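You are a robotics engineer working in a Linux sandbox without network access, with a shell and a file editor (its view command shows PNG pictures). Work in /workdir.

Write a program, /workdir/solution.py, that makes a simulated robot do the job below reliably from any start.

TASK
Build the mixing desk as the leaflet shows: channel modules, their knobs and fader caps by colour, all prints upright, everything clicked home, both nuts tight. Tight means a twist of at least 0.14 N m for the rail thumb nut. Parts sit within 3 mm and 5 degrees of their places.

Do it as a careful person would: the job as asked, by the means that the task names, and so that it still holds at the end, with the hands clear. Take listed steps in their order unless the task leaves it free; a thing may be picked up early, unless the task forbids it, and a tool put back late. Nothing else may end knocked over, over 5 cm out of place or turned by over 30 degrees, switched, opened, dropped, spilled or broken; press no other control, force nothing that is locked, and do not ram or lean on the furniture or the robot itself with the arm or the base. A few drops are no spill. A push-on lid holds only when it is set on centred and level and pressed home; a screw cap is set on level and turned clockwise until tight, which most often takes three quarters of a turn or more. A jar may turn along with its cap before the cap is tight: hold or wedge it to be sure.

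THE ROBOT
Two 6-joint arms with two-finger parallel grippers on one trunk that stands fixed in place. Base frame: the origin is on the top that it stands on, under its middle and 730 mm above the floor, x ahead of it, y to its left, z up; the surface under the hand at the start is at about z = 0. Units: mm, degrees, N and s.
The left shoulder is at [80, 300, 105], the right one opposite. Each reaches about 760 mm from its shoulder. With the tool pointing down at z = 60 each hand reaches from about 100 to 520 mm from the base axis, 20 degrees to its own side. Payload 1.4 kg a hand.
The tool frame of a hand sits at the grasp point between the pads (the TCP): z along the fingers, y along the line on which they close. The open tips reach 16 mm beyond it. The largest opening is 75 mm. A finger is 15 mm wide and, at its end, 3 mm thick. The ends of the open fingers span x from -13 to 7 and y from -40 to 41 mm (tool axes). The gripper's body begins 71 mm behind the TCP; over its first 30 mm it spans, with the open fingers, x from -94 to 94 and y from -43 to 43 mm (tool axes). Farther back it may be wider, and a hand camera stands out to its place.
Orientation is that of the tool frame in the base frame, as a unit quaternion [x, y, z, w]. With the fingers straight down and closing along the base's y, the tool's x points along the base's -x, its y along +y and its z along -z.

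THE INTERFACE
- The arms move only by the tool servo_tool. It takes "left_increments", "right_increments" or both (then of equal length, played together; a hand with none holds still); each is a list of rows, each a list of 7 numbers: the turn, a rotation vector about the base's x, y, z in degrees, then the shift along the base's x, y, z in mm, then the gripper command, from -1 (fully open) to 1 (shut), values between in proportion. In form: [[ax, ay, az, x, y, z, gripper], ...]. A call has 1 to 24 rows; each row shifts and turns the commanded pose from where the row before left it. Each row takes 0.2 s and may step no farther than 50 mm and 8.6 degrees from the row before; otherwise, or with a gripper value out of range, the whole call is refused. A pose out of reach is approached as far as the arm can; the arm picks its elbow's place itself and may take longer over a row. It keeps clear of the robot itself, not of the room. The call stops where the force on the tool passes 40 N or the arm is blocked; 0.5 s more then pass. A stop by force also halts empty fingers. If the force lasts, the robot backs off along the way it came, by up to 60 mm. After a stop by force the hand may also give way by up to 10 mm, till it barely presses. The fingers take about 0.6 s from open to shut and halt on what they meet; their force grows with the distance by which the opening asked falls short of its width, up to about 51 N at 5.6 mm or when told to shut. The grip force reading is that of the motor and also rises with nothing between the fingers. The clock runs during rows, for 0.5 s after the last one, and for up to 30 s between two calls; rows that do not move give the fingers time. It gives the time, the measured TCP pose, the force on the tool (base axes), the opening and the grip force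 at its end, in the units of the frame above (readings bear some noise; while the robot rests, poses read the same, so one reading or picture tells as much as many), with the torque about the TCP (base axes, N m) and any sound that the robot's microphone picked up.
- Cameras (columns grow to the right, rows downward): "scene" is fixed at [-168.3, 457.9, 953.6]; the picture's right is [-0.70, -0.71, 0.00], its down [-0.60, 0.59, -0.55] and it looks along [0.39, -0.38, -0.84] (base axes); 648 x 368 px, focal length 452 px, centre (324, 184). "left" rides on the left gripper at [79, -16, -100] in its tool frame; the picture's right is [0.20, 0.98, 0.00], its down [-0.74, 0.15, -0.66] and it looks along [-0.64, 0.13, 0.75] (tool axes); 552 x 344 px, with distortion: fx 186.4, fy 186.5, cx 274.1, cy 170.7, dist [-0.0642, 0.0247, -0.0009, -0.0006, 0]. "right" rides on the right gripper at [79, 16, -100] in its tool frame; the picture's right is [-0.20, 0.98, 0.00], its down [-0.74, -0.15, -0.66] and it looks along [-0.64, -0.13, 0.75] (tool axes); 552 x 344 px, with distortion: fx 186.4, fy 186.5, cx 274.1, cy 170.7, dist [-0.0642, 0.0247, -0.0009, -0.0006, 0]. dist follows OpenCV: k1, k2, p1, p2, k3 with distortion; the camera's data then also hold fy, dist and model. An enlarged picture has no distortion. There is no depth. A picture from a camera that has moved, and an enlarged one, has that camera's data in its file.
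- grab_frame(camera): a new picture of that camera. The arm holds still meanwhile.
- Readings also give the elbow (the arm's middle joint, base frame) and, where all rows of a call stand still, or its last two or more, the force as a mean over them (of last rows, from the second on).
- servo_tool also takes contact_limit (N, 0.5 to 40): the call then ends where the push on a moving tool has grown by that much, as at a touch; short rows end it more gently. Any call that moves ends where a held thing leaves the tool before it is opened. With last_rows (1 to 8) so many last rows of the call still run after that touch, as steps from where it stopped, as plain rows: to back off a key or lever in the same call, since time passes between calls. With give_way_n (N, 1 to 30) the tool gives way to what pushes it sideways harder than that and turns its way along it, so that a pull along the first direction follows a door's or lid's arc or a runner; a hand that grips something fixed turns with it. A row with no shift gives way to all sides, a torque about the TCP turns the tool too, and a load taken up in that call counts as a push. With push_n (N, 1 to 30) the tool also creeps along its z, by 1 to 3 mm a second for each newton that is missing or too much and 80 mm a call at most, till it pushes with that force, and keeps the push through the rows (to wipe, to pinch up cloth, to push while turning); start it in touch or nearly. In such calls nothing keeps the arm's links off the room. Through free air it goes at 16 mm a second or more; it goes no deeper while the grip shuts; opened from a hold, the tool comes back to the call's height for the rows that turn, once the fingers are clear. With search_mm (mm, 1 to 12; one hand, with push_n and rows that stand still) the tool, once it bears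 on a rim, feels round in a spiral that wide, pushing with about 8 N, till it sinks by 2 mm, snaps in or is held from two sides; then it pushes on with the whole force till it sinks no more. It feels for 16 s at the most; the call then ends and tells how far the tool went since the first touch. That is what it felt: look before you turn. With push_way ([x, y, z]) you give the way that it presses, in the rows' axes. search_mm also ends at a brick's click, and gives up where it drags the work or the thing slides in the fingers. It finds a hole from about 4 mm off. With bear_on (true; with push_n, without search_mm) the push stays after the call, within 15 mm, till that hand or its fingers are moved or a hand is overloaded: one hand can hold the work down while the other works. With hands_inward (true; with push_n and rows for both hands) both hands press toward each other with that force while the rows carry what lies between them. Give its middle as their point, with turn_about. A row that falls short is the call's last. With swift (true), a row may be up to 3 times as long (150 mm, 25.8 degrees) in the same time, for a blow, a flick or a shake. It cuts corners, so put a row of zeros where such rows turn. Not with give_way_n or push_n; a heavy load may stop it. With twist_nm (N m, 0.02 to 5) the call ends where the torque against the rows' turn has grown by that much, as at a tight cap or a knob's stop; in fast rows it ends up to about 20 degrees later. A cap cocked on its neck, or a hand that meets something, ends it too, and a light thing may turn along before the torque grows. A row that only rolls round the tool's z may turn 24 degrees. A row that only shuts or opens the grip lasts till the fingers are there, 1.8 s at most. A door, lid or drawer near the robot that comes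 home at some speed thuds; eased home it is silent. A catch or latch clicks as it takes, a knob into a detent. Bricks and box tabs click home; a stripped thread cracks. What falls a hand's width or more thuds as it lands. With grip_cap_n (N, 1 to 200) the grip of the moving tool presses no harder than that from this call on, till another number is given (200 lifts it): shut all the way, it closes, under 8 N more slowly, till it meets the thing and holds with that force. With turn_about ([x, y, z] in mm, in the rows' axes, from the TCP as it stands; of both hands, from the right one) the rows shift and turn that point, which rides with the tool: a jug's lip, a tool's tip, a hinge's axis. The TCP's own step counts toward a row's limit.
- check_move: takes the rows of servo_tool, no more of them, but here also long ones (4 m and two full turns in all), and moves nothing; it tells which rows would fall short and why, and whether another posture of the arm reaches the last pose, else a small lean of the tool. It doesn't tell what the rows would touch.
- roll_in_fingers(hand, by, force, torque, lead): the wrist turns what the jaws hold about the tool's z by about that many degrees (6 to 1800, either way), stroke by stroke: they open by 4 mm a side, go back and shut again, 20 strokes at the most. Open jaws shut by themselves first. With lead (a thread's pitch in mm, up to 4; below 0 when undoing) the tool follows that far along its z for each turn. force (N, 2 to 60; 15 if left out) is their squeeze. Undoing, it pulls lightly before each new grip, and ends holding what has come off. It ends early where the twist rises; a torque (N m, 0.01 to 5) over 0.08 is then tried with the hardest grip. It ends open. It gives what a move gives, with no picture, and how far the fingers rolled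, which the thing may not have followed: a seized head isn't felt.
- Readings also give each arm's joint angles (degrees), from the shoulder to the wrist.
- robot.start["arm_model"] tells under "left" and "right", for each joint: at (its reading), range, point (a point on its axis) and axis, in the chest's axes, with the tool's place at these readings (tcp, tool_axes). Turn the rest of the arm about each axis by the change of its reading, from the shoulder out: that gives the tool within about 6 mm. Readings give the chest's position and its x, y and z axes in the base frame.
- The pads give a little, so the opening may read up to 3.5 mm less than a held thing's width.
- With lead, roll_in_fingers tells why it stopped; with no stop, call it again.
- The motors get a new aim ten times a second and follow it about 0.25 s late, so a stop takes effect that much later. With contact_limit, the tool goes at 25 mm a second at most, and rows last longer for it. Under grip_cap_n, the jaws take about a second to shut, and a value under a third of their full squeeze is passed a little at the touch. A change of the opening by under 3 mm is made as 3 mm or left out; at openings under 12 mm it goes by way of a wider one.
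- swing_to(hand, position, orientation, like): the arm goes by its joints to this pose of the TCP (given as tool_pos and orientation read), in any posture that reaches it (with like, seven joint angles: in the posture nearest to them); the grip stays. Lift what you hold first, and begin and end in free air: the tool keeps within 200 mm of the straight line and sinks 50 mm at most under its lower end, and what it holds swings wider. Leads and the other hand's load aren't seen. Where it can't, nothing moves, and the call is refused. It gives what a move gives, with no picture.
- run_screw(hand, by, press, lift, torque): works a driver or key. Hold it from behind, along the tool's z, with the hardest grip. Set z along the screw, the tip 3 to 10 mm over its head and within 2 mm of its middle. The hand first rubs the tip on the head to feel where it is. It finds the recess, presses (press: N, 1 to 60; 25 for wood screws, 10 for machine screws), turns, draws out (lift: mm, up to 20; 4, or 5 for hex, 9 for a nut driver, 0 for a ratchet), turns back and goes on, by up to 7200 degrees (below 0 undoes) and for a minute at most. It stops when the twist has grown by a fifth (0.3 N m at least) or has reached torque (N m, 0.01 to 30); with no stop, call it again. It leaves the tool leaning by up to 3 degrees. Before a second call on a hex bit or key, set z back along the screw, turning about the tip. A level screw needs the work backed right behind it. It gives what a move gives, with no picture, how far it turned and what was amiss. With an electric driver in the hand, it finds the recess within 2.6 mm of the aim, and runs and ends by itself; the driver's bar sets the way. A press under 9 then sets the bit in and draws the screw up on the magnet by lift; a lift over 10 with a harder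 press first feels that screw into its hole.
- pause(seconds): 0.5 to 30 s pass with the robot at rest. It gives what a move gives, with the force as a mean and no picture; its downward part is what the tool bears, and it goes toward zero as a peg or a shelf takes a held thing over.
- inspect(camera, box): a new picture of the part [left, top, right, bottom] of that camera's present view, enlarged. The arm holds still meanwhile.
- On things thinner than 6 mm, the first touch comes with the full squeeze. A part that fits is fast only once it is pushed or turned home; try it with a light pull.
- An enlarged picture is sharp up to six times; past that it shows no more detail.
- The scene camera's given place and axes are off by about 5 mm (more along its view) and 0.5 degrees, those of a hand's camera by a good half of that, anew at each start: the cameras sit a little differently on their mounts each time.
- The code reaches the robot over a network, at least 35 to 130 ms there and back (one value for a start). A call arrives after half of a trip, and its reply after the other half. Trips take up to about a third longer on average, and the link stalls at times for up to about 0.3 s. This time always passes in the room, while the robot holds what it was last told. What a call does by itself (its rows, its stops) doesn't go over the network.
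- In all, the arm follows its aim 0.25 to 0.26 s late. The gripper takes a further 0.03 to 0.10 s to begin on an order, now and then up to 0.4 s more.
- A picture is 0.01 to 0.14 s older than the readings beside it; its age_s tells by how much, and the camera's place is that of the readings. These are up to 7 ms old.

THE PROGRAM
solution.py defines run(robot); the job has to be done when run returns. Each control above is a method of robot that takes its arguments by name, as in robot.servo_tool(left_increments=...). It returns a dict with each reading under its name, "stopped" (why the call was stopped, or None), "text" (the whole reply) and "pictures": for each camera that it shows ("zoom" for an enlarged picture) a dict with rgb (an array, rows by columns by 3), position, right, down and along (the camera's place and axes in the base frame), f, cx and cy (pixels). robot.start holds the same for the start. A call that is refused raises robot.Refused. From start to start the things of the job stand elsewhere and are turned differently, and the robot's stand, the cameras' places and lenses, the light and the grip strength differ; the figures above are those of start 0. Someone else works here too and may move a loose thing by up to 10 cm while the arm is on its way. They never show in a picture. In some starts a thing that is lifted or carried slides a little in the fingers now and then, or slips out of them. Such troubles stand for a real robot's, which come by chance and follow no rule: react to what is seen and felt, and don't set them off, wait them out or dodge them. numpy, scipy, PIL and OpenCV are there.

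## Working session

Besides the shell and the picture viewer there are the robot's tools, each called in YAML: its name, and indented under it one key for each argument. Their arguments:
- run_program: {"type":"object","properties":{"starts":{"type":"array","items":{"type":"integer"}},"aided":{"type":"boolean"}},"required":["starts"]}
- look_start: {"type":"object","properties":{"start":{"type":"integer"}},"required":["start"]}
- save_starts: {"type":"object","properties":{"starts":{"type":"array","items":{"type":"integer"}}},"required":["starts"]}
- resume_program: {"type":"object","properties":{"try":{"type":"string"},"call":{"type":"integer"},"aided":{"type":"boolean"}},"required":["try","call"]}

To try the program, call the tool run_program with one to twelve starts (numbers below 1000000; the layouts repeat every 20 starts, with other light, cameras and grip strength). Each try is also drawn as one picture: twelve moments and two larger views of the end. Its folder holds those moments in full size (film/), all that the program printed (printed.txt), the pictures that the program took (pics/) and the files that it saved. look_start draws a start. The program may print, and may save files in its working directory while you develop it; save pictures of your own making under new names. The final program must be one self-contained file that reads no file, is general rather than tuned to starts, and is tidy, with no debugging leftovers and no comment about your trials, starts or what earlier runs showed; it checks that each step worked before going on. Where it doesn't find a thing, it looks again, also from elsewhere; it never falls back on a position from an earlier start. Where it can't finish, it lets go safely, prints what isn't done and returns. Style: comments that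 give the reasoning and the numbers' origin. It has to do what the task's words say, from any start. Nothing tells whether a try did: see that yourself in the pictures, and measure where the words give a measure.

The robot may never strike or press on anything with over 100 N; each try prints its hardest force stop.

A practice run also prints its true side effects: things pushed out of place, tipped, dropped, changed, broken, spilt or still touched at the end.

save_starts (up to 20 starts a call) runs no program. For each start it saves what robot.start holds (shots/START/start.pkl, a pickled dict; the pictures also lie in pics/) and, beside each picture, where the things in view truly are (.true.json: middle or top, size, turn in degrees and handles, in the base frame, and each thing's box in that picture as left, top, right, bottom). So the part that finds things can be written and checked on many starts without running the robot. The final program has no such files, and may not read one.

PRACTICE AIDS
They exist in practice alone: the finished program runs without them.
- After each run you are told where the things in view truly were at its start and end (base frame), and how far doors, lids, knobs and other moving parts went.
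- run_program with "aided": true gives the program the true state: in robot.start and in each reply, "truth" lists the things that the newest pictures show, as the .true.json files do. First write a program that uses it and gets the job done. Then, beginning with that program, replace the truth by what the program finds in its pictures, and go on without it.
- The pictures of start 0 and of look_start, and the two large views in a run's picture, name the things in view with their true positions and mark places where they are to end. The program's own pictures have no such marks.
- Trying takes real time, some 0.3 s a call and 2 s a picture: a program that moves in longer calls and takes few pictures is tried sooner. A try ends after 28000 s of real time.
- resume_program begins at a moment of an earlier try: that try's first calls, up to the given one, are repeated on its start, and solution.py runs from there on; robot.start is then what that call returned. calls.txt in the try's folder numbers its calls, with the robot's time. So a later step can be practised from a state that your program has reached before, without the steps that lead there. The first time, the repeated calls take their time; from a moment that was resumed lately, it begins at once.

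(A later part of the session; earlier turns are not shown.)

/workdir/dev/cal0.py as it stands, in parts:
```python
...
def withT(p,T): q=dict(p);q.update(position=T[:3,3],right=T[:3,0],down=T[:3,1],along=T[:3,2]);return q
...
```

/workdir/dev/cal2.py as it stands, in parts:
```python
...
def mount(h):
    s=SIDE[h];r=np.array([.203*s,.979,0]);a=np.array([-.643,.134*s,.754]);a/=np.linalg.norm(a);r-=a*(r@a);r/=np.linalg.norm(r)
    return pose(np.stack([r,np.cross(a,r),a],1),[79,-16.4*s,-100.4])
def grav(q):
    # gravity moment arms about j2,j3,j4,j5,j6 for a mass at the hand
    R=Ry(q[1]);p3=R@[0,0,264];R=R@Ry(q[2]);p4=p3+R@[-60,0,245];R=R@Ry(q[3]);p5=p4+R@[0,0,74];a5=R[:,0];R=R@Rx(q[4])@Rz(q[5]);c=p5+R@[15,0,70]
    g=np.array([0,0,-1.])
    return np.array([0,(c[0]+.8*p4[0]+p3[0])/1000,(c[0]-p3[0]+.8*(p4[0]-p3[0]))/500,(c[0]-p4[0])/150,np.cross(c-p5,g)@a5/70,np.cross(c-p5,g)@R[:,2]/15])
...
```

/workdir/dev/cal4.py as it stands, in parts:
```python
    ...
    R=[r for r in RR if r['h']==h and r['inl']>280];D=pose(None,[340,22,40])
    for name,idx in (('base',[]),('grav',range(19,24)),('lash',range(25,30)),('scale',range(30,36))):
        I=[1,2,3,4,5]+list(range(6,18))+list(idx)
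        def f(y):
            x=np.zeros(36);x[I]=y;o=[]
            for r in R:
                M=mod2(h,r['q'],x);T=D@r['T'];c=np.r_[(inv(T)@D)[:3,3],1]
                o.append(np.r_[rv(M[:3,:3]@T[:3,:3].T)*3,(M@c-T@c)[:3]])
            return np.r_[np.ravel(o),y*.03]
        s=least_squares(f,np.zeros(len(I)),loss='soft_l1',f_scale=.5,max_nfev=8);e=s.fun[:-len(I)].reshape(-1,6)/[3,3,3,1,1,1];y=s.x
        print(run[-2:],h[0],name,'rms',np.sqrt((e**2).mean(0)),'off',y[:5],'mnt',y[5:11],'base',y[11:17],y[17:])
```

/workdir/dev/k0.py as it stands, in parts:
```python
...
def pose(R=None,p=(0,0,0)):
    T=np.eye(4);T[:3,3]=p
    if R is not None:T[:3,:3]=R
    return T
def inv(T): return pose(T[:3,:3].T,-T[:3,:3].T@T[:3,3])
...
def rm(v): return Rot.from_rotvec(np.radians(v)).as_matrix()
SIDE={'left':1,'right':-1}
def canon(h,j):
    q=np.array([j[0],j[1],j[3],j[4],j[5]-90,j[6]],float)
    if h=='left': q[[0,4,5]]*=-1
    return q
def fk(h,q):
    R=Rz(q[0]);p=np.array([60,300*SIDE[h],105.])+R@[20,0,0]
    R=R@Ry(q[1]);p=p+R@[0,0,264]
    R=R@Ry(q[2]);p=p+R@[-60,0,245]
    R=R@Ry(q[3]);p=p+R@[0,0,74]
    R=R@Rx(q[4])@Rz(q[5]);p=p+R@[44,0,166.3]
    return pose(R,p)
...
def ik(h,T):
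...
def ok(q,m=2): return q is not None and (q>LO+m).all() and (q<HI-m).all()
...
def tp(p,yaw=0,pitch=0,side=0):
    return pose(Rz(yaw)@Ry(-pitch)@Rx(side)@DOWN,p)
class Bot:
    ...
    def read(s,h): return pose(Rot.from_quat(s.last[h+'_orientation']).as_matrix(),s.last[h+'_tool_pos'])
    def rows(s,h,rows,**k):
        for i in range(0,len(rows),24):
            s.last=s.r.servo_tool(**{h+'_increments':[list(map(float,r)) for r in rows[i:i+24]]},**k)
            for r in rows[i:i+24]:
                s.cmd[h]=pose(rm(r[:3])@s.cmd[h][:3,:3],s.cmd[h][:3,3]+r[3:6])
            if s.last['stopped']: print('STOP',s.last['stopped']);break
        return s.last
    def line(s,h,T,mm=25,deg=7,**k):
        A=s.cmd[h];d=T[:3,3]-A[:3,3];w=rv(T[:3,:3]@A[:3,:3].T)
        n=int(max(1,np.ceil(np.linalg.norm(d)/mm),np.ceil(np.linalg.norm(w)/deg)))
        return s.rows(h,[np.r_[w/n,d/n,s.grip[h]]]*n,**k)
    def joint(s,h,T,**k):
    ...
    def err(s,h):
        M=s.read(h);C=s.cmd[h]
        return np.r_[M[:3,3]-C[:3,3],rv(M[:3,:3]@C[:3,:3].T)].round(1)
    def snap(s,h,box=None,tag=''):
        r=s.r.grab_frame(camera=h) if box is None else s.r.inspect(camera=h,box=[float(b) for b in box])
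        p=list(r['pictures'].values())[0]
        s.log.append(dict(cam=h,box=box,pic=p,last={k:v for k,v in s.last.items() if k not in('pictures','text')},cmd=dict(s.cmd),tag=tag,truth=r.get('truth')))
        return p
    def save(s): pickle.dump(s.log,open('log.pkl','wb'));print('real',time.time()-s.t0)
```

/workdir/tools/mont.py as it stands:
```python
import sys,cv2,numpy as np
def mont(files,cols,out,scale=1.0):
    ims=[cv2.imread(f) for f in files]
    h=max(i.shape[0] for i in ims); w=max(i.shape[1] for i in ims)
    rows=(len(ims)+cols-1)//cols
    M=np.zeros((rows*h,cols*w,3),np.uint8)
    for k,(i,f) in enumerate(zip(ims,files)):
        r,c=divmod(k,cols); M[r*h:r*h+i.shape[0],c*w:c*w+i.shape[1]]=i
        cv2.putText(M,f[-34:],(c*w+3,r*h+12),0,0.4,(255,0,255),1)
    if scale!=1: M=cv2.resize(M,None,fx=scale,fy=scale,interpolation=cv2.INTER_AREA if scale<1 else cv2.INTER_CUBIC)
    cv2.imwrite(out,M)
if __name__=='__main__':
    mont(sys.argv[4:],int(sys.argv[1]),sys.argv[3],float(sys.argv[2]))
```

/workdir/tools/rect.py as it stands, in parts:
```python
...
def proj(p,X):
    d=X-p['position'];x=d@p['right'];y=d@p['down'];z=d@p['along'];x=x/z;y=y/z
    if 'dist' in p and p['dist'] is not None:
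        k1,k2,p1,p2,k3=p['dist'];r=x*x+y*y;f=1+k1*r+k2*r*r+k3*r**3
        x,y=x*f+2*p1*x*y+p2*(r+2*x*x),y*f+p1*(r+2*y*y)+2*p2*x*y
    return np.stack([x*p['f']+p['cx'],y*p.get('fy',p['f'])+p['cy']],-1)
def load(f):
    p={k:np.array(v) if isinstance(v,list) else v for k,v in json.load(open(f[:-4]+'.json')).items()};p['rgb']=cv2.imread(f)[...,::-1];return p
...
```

```bash
cd /workdir/dev; python3 - <<'E'
s=open('cal4.py').read()
a=s.index("        s=least_squares");b=s.index("        print(run")
s=s[:a]+'''        y=np.zeros(len(I));w=1
        for it in range(7):
            r0=f(y)
            if it in(0,2): J=np.stack([(f(y+np.eye(len(I))[i]*.01)-r0)/.01 for i in range(len(I))],1)
            if it>1:
                e=np.linalg.norm(r0[:-len(I)].reshape(-1,6),axis=1);w=np.r_[np.repeat(1/np.sqrt(1+(e/1.)**2),6),np.ones(len(I))]
            else: w=np.ones(len(r0))
            y-=np.linalg.lstsq(J*w[:,None],r0*w,rcond=None)[0]
        e=f(y)[:-len(I)].reshape(-1,6)/[3,3,3,1,1,1]
'''+s[b:]
s=s.replace("np.sqrt((e**2).mean(0))","1.48*np.median(abs(e),0)").replace("('scale',range(30,36))","('scale',range(30,36)),('all',range(19,36))")
open('cal4.py','w').write(s)
E
time python3 cal4.py
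```

```text
11 l base rms [0.11 0.15 0.13 0.39 0.59 0.43] off [ 0.37  0.36 -0.11  1.12  2.02] mnt [ 0.23 -0.73  0.59  0.76 -0.18 -5.35] base [ 0.73 -0.77  0.24 13.37 -1.57 -9.85] []
11 l grav rms [0.12 0.09 0.13 0.43 0.57 0.41] off [ 0.63  0.46 -0.34  1.09  2.09] mnt [ 0.35 -0.71  0.53  0.83 -1.71 -3.7 ] base [ 0.34 -1.11  0.25 13.23 -1.84 -7.58] [0.2  0.09 0.5  0.54 0.03]
11 l lash rms [0.09 0.11 0.12 0.38 0.56 0.43] off [ 1.32  0.21 -0.27  1.17  2.07] mnt [ 0.25 -0.71  0.57  0.81 -0.87 -4.65] base [ 0.63 -0.9   0.26 13.2  -1.43 -8.68] [-0.79  0.21  0.11  0.06  0.03]
11 l scale rms [0.1  0.08 0.1  0.39 0.66 0.39] off [ 0.66 -0.02  0.42  1.08  2.1 ] mnt [ 0.29 -0.72  0.5   0.8  -1.65 -3.5 ] base [  0.35  -1.11   0.35  13.59  -2.32 -10.36] [ 0.18  0.15 -0.11 -0.86 -0.88 -0.13]
11 l all rms [0.09 0.09 0.09 0.45 0.53 0.34] off [ 0.36  0.72 -0.23  1.12  2.11] mnt [ 0.32 -0.7   0.5   0.82 -1.56 -3.6 ] base [ 0.38 -1.14  0.33 13.52 -2.16 -8.26] [ 1.59 -0.95  0.27  0.11 -0.25 -0.   -0.53  0.72  0.08  0.01  0.05  0.13 -1.68 -0.02 -0.48 -0.65 -0.18]
11 r base rms [0.12 0.13 0.12 0.63 0.55 0.39] off [ 0.12  0.11 -4.75 -1.66  1.05] mnt [-0.1   0.19  0.14  0.57  2.5  -3.47] base [-0.68 -0.48 -0.68 -8.05 -2.49 -5.59] []
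11 r grav rms [0.11 0.13 0.14 0.71 0.59 0.38] off [ 0.09 -0.28 -4.68 -1.63  1.06] mnt [-0.06  0.18  0.13  0.55  2.01 -3.02] base [-0.45 -0.62 -0.67 -7.68 -1.84 -5.43] [0.25 0.48 0.02 0.22 0.13]
11 r lash rms [0.14 0.12 0.14 0.54 0.58 0.35] off [-0.04  0.07 -4.89 -1.66  1.06] mnt [-0.09  0.17  0.15  0.55  2.07 -3.09] base [-0.59 -0.55 -0.68 -8.15 -2.5  -5.02] [0.25 0.07 0.12 0.04 0.06]
11 r scale rms [0.13 0.12 0.14 0.76 0.49 0.31] off [ 0.52 -0.04 -4.59 -1.66  1.1 ] mnt [-0.1   0.21  0.12  0.55  1.94 -2.88] base [-0.35 -0.76 -0.49 -7.92 -2.36 -5.78] [-0.38 -0.12 -0.25 -0.51 -0.59 -0.04]
11 r all rms [0.14 0.12 0.13 0.79 0.56 0.36] off [-0.11 -0.04 -4.57 -1.61  1.11] mnt [-0.12  0.22  0.12  0.55  2.1  -3.01] base [-0.39 -0.67 -0.54 -7.84 -2.05 -6.58] [ 0.99 -0.08 -0.25 -0.18 -0.11 -0.    0.05 -0.04  0.22  0.01  0.08 -0.26 -1.34 -0.33 -0.71 -0.7  -0.  ]
31 l base rms [0.12 0.09 0.16 0.51 0.64 0.24] off [ 0.44  0.35 -0.11  1.05  2.3 ] mnt [-0.12 -0.3   0.18  0.86  3.22 -4.62] base [ 0.62 -0.79  0.18 13.23 -1.45 -9.39] []
31 l grav rms [0.08 0.08 0.11 0.5  0.7  0.25] off [ 0.72  0.07 -0.25  1.02  2.35] mnt [-0.04 -0.27  0.12  0.92  1.7  -3.05] base [ 0.3  -1.06  0.19 12.97 -1.47 -7.36] [0.12 0.36 0.41 0.47 0.11]
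31 l lash rms [0.1  0.1  0.12 0.43 0.61 0.23] off [ 0.85  0.22 -0.3   1.11  2.38] mnt [-0.09 -0.25  0.14  0.9   2.41 -3.85] base [ 0.49 -0.96  0.21 13.13 -1.45 -8.08] [-0.23  0.22  0.14  0.08  0.03]
31 l scale rms [0.08 0.07 0.12 0.44 0.76 0.29] off [ 0.71 -0.11  0.45  1.03  2.39] mnt [-0.09 -0.28  0.08  0.94  1.79 -2.86] base [ 0.32 -1.08  0.28 13.38 -1.93 -9.97] [ 0.18  0.17  0.03 -0.77 -0.75 -0.07]
31 l all rms [0.08 0.06 0.1  0.48 0.66 0.33] off [ 0.23  0.4  -0.28  1.09  2.41] mnt [-0.05 -0.25  0.08  1.01  1.53 -2.73] base [ 0.3  -1.14  0.33 13.39 -1.96 -7.21] [ 0.62 -0.27  0.35  0.16  0.17 -0.    0.13  0.4   0.1   0.04 -0.02  0.25 -0.31  0.24 -0.04 -0.35 -0.04]
31 r base rms [0.2  0.12 0.11 0.67 0.64 0.48] off [ 0.31 -0.07 -4.75 -1.56 -0.04] mnt [ 0.18 -0.4   0.7  -0.51 -0.29 -3.71] base [-0.45 -0.47 -0.66 -9.03 -2.69 -5.94] []
31 r grav rms [0.08 0.1  0.11 0.54 0.53 0.35] off [ 0.07  0.02 -5.   -1.49 -0.04] mnt [ 0.25 -0.39  0.7  -0.57 -1.05 -3.07] base [-0.13 -0.67 -0.66 -8.48 -1.53 -4.36] [0.57 0.41 0.33 0.34 0.21]
31 r lash rms [0.17 0.11 0.13 0.58 0.62 0.48] off [-1.32 -0.03 -4.68 -1.56 -0.02] mnt [ 0.18 -0.41  0.71 -0.52 -0.41 -3.65] base [-0.44 -0.49 -0.66 -8.97 -2.67 -5.83] [ 1.63 -0.03 -0.07  0.01  0.07]
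31 r scale rms [0.11 0.11 0.12 0.51 0.6  0.32] off [ 0.36  0.05 -4.64 -1.51 -0.02] mnt [ 0.19 -0.35  0.68 -0.61 -0.7  -3.36] base [-0.2  -0.62 -0.61 -8.56 -1.61 -6.06] [-0.14  0.2  -0.37 -0.76 -0.48 -0.07]
31 r all rms [0.1  0.1  0.11 0.57 0.41 0.27] off [-0.08 -1.34 -4.66 -1.48  0.  ] mnt [ 0.22 -0.34  0.67 -0.59 -1.36 -2.77] base [-0.05 -0.73 -0.64 -8.59 -1.65 -5.  ] [-2.87  2.95  0.09  0.1   0.21 -0.    1.96 -1.34 -0.04  0.    0.02 -0.06  3.93 -0.36  0.14 -0.5   0.04]
real	0m9.515s
user	0m9.613s
sys	0m0.080s
```

```bash
cd /workdir/dev
cat > k1.py <<'E'
from cal2 import *
CAL={'left':np.r_[0,.63,.46,-.34,1.09,2.09, .35,-.71,.53,.83,-1.71,-3.7, .34,-1.11,.25,13.23,-1.84,-7.58, 0,.2,.09,.5,.54,.03],
'right':np.r_[0,.09,-.28,-4.68,-1.63,1.06,-.06,.18,.13,.55,2.01,-3.02,-.45,-.62,-.67,-7.68,-1.84,-5.43,0,.25,.48,.02,.22,.13]}
def tfk(h,q):
    x=CAL[h];B=pose(None,[60,300*SIDE[h],64])
    return B@pose(rm(x[12:15]),x[15:18])@inv(B)@fk(h,q+x[:6]+x[18:24]*grav(q))
def tik(h,T):
    x=CAL[h];B=pose(None,[60,300*SIDE[h],64]);q=ik(h,B@inv(pose(rm(x[12:15]),x[15:18]))@inv(B)@T)
    return None if q is None else q-x[:6]-x[18:24]*grav(q-x[:6])
class TBot(Bot):
    def qq(s,h):
        q=s.q(h);T=fk(h,q);T[:3,3]=s.last[h+'_tool_pos'];q2=ik(h,T);return q if q2 is None else q2
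    def true(s,h): return tfk(h,s.qq(h))
    def cam(s,h): return s.true(h)@mount(h)@pose(rm(CAL[h][6:9]),CAL[h][9:12])
    def go(s,h,T,**k): return s.joint(h,fk(h,tik(h,T)),**k)
    def lin(s,h,T,**k): return s.line(h,fk(h,tik(h,T)),**k)
    def zoom(s,h,P,z=6,tag=''):
        p=withT(s.r.start['pictures'][h],s.cam(h));u,v=proj(p,np.array(P,float));w,hh=276/z,172/z
        u=np.clip(u,w,552-w);v=np.clip(v,hh,344-hh)
        p=s.snap(h,[u-w,v-hh,u+w,v+hh],tag);s.log[-1].update(C=s.cam(h),T=s.true(h));return p
    def wide(s,h,tag=''):
        p=s.snap(h,None,tag);s.log[-1].update(C=s.cam(h),T=s.true(h));return p
    def grab(s,h,g,n=1,**k):
        s.grip[h]=g;return s.rows(h,[[0,0,0,0,0,0,g]]*n,**k)
    def say(s,h,m=''):
        L=s.last;ex=[l for l in L['text'].split('\n') if not l.startswith(('left_','right_','chest','time_s')) and 'joints allow' not in l]
        print(m,s.true(h)[:3,3].round(1),'e',s.err(h),'F',L[h+'_ft_force'],'M',L[h+'_torque'],'op',L[h+'_opening'],L[h+'_grip_force'],ex)
def G(w): return 1-2*w/75
E
cat > ../solution.py <<'E'
import sys;sys.path.insert(0,'/workdir/dev')
from k1 import *
def run(robot):
    b=TBot(robot)
    def look(h,P,yaw,pitch=0,side=0,d=(25,0,45),z=5,tag=''):
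        T=tp([0,0,0],yaw,pitch,side);T[:3,3]=np.array(P)-T[:3,:3]@d
        if not ok(tik(h,T),1): print('no',tag,tik(h,T));return
        U=b.true(h);U[2,3]=max(U[2,3],125)
        if ok(tik(h,U),1): b.lin(h,U)
        U=T.copy();U[2,3]=max(U[2,3],125)
        if ok(tik(h,U),1): b.go(h,U)
        b.go(h,T);b.zoom(h,P,z,tag)
    h='right'
    look(h,[223,-213,25],0,tag='knob');look(h,[222,-352,12],-80,tag='lyingknob');look(h,[222,-352,12],20,tag='lyingknob');look(h,[222,-352,12],85,tag='lyingknob')
    look(h,[377,-163,25],0,d=(25,0,60),tag='nut');look(h,[285,-183,25],0,tag='phones');look(h,[272,-257,25],0,tag='master')
    look(h,[433,-183,40],0,z=3,d=(25,0,60),tag='meter');look(h,[353,-295,50],0,z=2.5,d=(20,0,75),tag='aerial');look(h,[498,-264,35],0,z=3,d=(0,0,65),tag='batt')
    look(h,[279,-85,45],0,tag='mshaft');look(h,[345,-85,45],90,d=(25,0,55),tag='pshaft');look(h,[378,4,55],40,d=(25,0,55),tag='stud');look(h,[411,-82,40],0,d=(0,0,55),tag='mslot')
    look(h,[335,-21,40],0,d=(25,0,55),tag='slot');b.wide(h)
    b.go(h,tp([300,-250,140],0,10))
    h='left'
    look(h,[214,218,25],0,tag='cap');look(h,[214,218,25],-80,tag='cap');look(h,[412,224,50],0,d=(15,0,45),tag='mshaft');look(h,[345,224,50],0,d=(25,0,45),tag='tang');look(h,[345,224,50],90,d=(25,0,45),tag='tang')
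    look(h,[379,224,40],90,d=(25,0,60),z=2,tag='mod');look(h,[379,224,40],0,d=(25,0,60),z=2,tag='mod');look(h,[425,140,40],0,d=(0,0,60),tag='asock');look(h,[425,53,40],-20,d=(0,0,65),z=4,tag='bslot')
    look(h,[101,62,20],-90,d=(25,0,70),z=2,tag='rail')
    b.save()
E
```

```text
(no output)
```

run_program:
  starts: [11]

```text
start 11: the program ran to its end; ended at 77 s after 73 calls; force stops 0; side effects: none; picture: runs/006_start11/film.png
truly, at the start (base frame, mm): module clamp rail middle [101.0, 62.0, 10.0], turned 91.0 degrees; red channel module middle [379.0, 346.0, 34.0], turned -90.0 degrees; red channel knob middle [223.0, -213.0, 19.0], turned -90.0 degrees; red fader cap middle [214.0, 218.0, 18.0], turned 177.0 degrees; green channel module middle [379.0, 407.0, 34.0], turned -90.0 degrees; yellow channel module middle [379.0, 224.0, 34.0], turned -90.0 degrees; green channel knob middle [165.0, -156.0, 19.0], turned 11.0 degrees; green fader cap middle [199.0, 271.0, 18.0], turned 21.0 degrees; blue channel module middle [379.0, 285.0, 34.0], turned -90.0 degrees; blue channel knob middle [207.0, -258.0, 19.0], turned 10.0 degrees; yellow channel knob middle [222.0, -352.0, 9.0], turned 5.0 degrees; rail thumb nut middle [377.0, -163.0, 18.0], turned -122.0 degrees; rail thumb nut middle [353.0, -235.0, 18.0], turned -90.0 degrees; level meter module middle [433.0, -183.0, 29.0], turned -90.0 degrees; plug-in battery pack middle [498.0, -264.0, 29.0], turned 96.0 degrees; stub aerial middle [353.0, -295.0, 59.0], turned -90.0 degrees
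truly, at the end (base frame, mm): module clamp rail middle [101.0, 62.0, 10.0], turned 91.0 degrees; red channel module middle [379.0, 346.0, 34.0], turned -90.0 degrees; red channel knob middle [223.0, -213.0, 19.0], turned -90.0 degrees; red fader cap middle [214.0, 218.0, 18.0], turned 177.0 degrees; green channel module middle [379.0, 407.0, 34.0], turned -90.0 degrees; yellow channel module middle [379.0, 224.0, 34.0], turned -90.0 degrees; green channel knob middle [165.0, -156.0, 19.0], turned 11.0 degrees; yellow fader cap middle [257.0, 384.0, 18.0], turned 39.0 degrees; blue channel module middle [379.0, 285.0, 34.0], turned -90.0 degrees; blue channel knob middle [207.0, -258.0, 19.0], turned 10.0 degrees; yellow channel knob middle [222.0, -352.0, 9.0], turned 5.0 degrees; rail thumb nut middle [377.0, -163.0, 18.0], turned -122.0 degrees; rail thumb nut middle [353.0, -235.0, 18.0], turned -90.0 degrees; level meter module middle [433.0, -183.0, 29.0], turned -90.0 degrees; plug-in battery pack middle [498.0, -264.0, 29.0], turned 96.0 degrees; stub aerial middle [353.0, -295.0, 59.0], turned -90.0 degrees
no meter [15.21 50.76 36.21 97.75  1.03 13.47]
no batt None
no stud None
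no mslot [29.   46.95 43.99 93.62  0.92 27.26]
no slot [38.95 43.43 49.97 91.04  0.87 37.21]
no bslot [-33.35  57.91  19.93 101.92  -0.17 -15.18]
real 72.07414984703064
```

```bash
cd /workdir; python3 tools/mont.py 4 0.9 view/a.png runs/006_start11/pics/*zoom*.png
```

```text
(no output)
```

View /workdir/view/a.png

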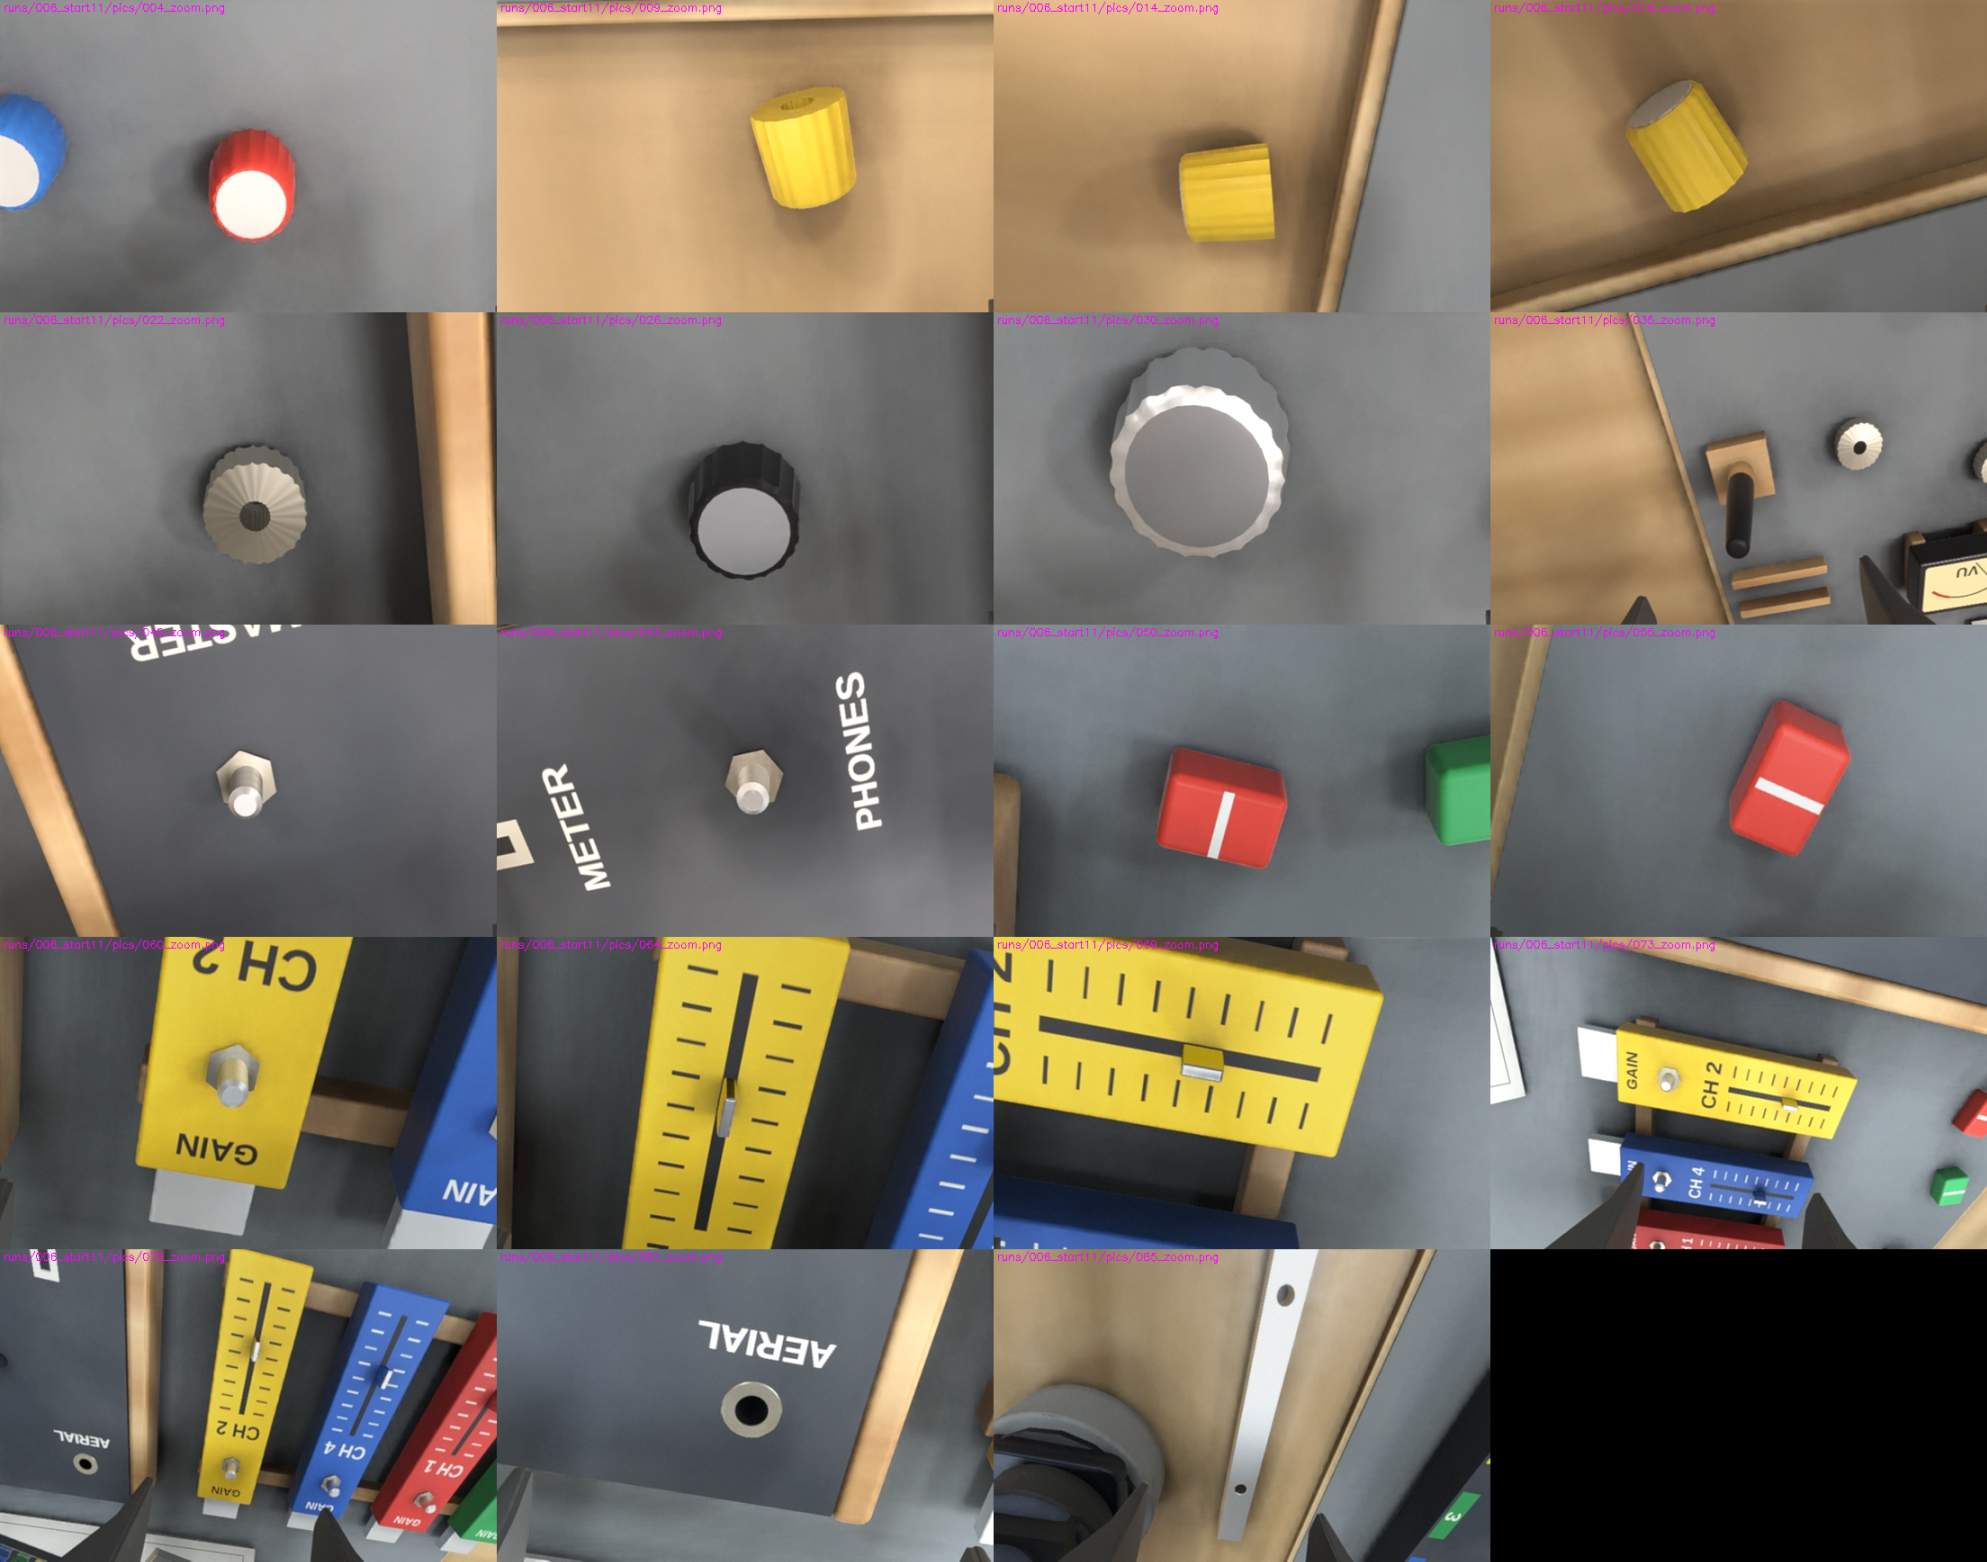

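```bash
cd /workdir/dev; cat > tri.py <<'E'
from k1 import *
def ray(e,uv):
    p=e['pic'];C=e['C'];d=C[:3,:3]@[(uv[0]-p['cx'])/p['f'],(uv[1]-p['cy'])/p['f'],1];return C[:3,3],d/np.linalg.norm(d)
def tri(*obs):
    A=np.zeros((3,3));b=np.zeros(3)
    for e,uv in obs:
        o,d=ray(e,uv);M=np.eye(3)-np.outer(d,d);A+=M;b+=M@o
    return np.linalg.solve(A,b)
def onz(e,uv,z): o,d=ray(e,uv);return o+d*(z-o[2])/d[2]
if __name__=='__main__':
    L=[e for e in pickle.load(open('/workdir/runs/006_start11/log.pkl','rb')) if e['box'] is not None]
    def m(k,x,y): return L[k],((x/.9-552*(k%4)),(y/.9-344*(k//4)))
    print('tang top',tri(m(13,726,1117),m(14,1202,1073),m(16,256,1351)))
    print('slot front',tri(m(13,749,974),m(14,1319,1075),m(16,268,1283)))
    print('slot rear',tri(m(13,701,1229),m(14,1040,1023),m(16,242,1414)))
    print('corner FR',tri(m(14,1383,993),m(15,1857,1078),m(16,230,1250)))
    print('corner FL',tri(m(14,1335,1156),m(15,1834,1138),m(16,313,1268)))
    print('corner RR',tri(m(12,136,1165),m(15,1617,1025),m(16,198,1497)))
    print('corner RL',tri(m(12,286,1188),m(15,1617,1099),m(16,250,1504)))
    print('tab',tri(m(12,150,1220),m(15,1578,1027),m(16,204,1513)),tri(m(12,245,1234),m(15,1582,1077),m(16,237,1518)))
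    print('shaft top',tri(m(12,232,1093),m(15,1668,1082),m(16,230,1473)))
    print('cap line',tri(m(10,1221,825),m(11,1789,796)))
    print('knob top z27',onz(*m(0,251,204),27),'nut 25',onz(*m(4,255,516),25))
E
python3 tri.py
```

```text
tang top [353.13 222.34  49.42]
slot front [329.93 222.4   39.13]
slot rear [384.44 222.53  40.13]
corner FR [324.1  205.48  45.51]
corner FL [323.42 237.04  46.72]
corner RR [436.49 205.32  47.6 ]
corner RL [436.91 237.6   47.02]
tab [455.67 210.69  39.06] [455.81 232.97  39.12]
shaft top [411.84 220.97  57.1 ]
cap line [225.45 216.68  20.95]
knob top z27 [ 230.67 -214.31   27.  ] nut 25 [ 386.62 -163.81   25.  ]
```

```bash
cd /workdir; cat > solution.py <<'E'
import sys;sys.path.insert(0,'/workdir/dev')
from k1 import *
def run(robot):
    b=TBot(robot)
    b.go('right',tp([300,-250,140],0,15))
    b.go('right',tp([290,-130,150],90,35))
    b.go('left',tp([300,250,140],0,15))
    b.go('left',tp([260,120,110],0,0))
    for g in (-1,1):
        b.grab('left',g,3)
        b.zoom('right',[280,120,180],1.5,'hand')
        b.zoom('right',[260,120,130],4,'hand')
    for w in (0,18,34,55,75):
        b.grab('left',G(w),3);b.say('left');b.zoom('left',b.true('left')[:3,3],2.2,'fing')
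    b.go('left',tp([260,120,110],-90,0))
    for g in (-1,1):
        b.grab('left',g,3)
        b.zoom('right',[260,120,180],1.5,'hand')
        b.zoom('right',[260,120,130],4,'hand')
    b.go('left',tp([260,100,110],45,0))
    b.zoom('right',[260,120,180],1.5,'hand')
    b.save()
E
```

```text
(no output)
```

run_program:
  starts: [11]

```text
start 11: the program ran to its end; ended at 27 s after 29 calls; force stops 0; side effects: none; picture: runs/007_start11/film.png
truly, at the start (base frame, mm): module clamp rail middle [101.0, 62.0, 10.0], turned 91.0 degrees; red channel module middle [379.0, 346.0, 34.0], turned -90.0 degrees; red channel knob middle [223.0, -213.0, 19.0], turned -90.0 degrees; red fader cap middle [214.0, 218.0, 18.0], turned 177.0 degrees; green channel module middle [379.0, 407.0, 34.0], turned -90.0 degrees; yellow channel module middle [379.0, 224.0, 34.0], turned -90.0 degrees; green channel knob middle [165.0, -156.0, 19.0], turned 11.0 degrees; green fader cap middle [199.0, 271.0, 18.0], turned 21.0 degrees; blue channel module middle [379.0, 285.0, 34.0], turned -90.0 degrees; blue channel knob middle [207.0, -258.0, 19.0], turned 10.0 degrees; yellow channel knob middle [222.0, -352.0, 9.0], turned 5.0 degrees; rail thumb nut middle [377.0, -163.0, 18.0], turned -122.0 degrees; rail thumb nut middle [353.0, -235.0, 18.0], turned -90.0 degrees; level meter module middle [433.0, -183.0, 29.0], turned -90.0 degrees; plug-in battery pack middle [498.0, -264.0, 29.0], turned 96.0 degrees; stub aerial middle [353.0, -295.0, 59.0], turned -90.0 degrees
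truly, at the end (base frame, mm): module clamp rail middle [101.0, 62.0, 10.0], turned 91.0 degrees; red channel module middle [379.0, 346.0, 34.0], turned -90.0 degrees; red channel knob middle [223.0, -213.0, 19.0], turned -90.0 degrees; red fader cap middle [214.0, 218.0, 18.0], turned 177.0 degrees; green channel module middle [379.0, 407.0, 34.0], turned -90.0 degrees; yellow channel module middle [379.0, 224.0, 34.0], turned -90.0 degrees; green channel knob middle [165.0, -156.0, 19.0], turned 11.0 degrees; green fader cap middle [199.0, 271.0, 18.0], turned 21.0 degrees; yellow fader cap middle [257.0, 384.0, 18.0], turned 39.0 degrees; blue channel module middle [379.0, 285.0, 34.0], turned -90.0 degrees; blue channel knob middle [207.0, -258.0, 19.0], turned 10.0 degrees; blue fader cap middle [197.0, 355.0, 18.0], turned -100.0 degrees; yellow channel knob middle [222.0, -352.0, 9.0], turned 5.0 degrees; rail thumb nut middle [377.0, -163.0, 18.0], turned -122.0 degrees; level meter module middle [433.0, -183.0, 29.0], turned -90.0 degrees; large master knob middle [272.0, -260.0, 20.0], turned 117.0 degrees
 [258.7 121.4 110.3] e [-1.3  1.4  0.3  0.2 -0.1 -0.2] F [1.0, -0.2, 0.1] M [-0.01, 0.0, 0.01] op 0.0 44.4 []
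 [258.8 121.5 110.2] e [-1.2  1.5  0.2  0.2 -0.1 -0.2] F [0.1, 0.1, -0.2] M [-0.02, 0.03, 0.02] op 17.9 0.1 []
 [258.8 121.5 110.2] e [-1.2  1.5  0.2  0.2 -0.1 -0.2] F [0.3, 0.1, -0.5] M [0.02, -0.01, 0.02] op 33.9 0.1 []
 [258.9 121.6 110.2] e [-1.1  1.6  0.2  0.2 -0.1 -0.2] F [1.4, -0.1, -0.2] M [-0.02, -0.03, -0.02] op 55.0 0.1 []
 [259.  121.7 110.2] e [-1.   1.7  0.2  0.2 -0.1 -0.2] F [-0.3, -0.1, -0.8] M [0.0, -0.01, 0.04] op 74.9 0.1 []
real 35.03622889518738
```

```bash
cd /workdir; python3 tools/mont.py 4 0.9 view/a.png $(ls -d runs/* | tail -1)/pics/*zoom*.png
```

```text
(no output)
```

View /workdir/view/a.png

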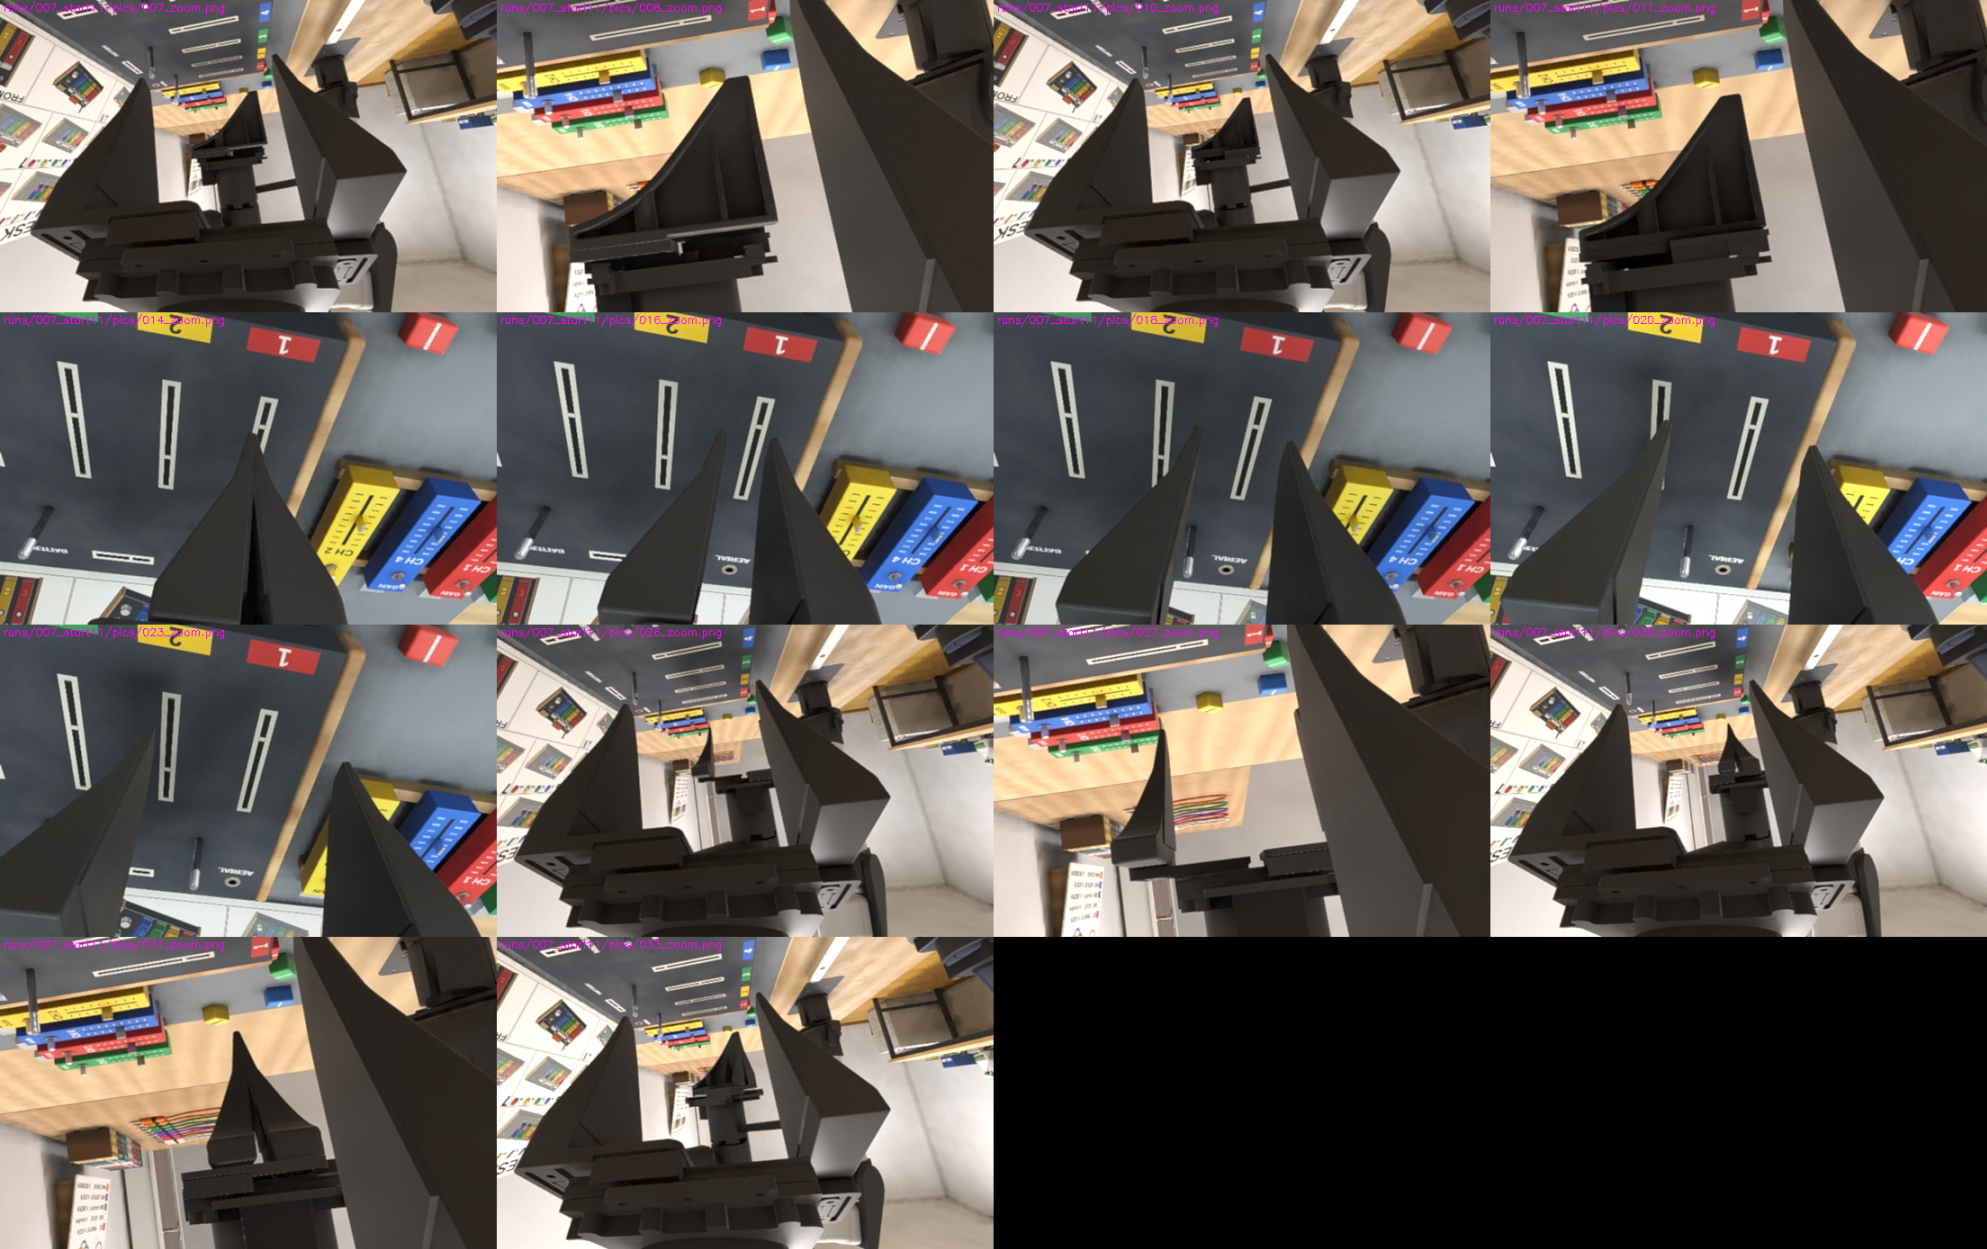

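```bash
cd /workdir/dev; cat > hand.py <<'E'
from tri import *
L=pickle.load(open('/workdir/runs/007_start11/log.pkl','rb'))
def view(e,axis,off,a0,a1,z0,z1,s,gain=2.2):
    T=tfk('left',canon('left',e['last']['left_joint angles']));p=withT(e['pic'],inv(T)@e['C'])
    Z,A=np.meshgrid(np.arange(z0,z1,1/s),np.arange(a0,a1,1/s),indexing='ij')
    W=np.stack([A,A*0+off,Z] if axis=='y' else [A*0+off,A,Z],-1);uv=proj(p,W).astype(np.float32)
    im=cv2.remap(np.ascontiguousarray(p['rgb'][...,::-1]),uv[...,0]-.5,uv[...,1]-.5,cv2.INTER_CUBIC);im=(255*(im/255.)**(1/gain)).astype(np.uint8)
    st=10 if s>3 else 20
    for z in range(int(np.ceil(z0/st))*st,z1,st): cv2.line(im,(0,int((z-z0)*s)),(im.shape[1],int((z-z0)*s)),(0,200,0) if z else (0,0,255));cv2.putText(im,str(z),(0,int((z-z0)*s)),0,.35,(255,0,255))
    for a in range(int(np.ceil(a0/st))*st,a1,st): cv2.line(im,(int((a-a0)*s),0),(int((a-a0)*s),im.shape[0]),(0,200,0) if a else (0,0,255));cv2.putText(im,str(a),(int((a-a0)*s),10),0,.35,(255,0,255))
    return im
A=np.hstack([view(L[3],'y',0,-110,40,-100,20,5),view(L[12],'x',5,-50,50,-100,20,5),view(L[10],'x',5,0,90,-100,20,5)])
B=np.hstack([view(L[2],'y',0,-130,130,-280,20,2),view(L[9],'x',-20,-130,130,-280,20,2),view(L[11],'x',-20,-130,130,-280,20,2)])
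B=np.pad(B,((0,0),(0,A.shape[1]-B.shape[1]),(0,0)))
cv2.imwrite('/workdir/view/a.png',np.vstack([A,B]))
E
python3 hand.py
```

```text
(no output)
```

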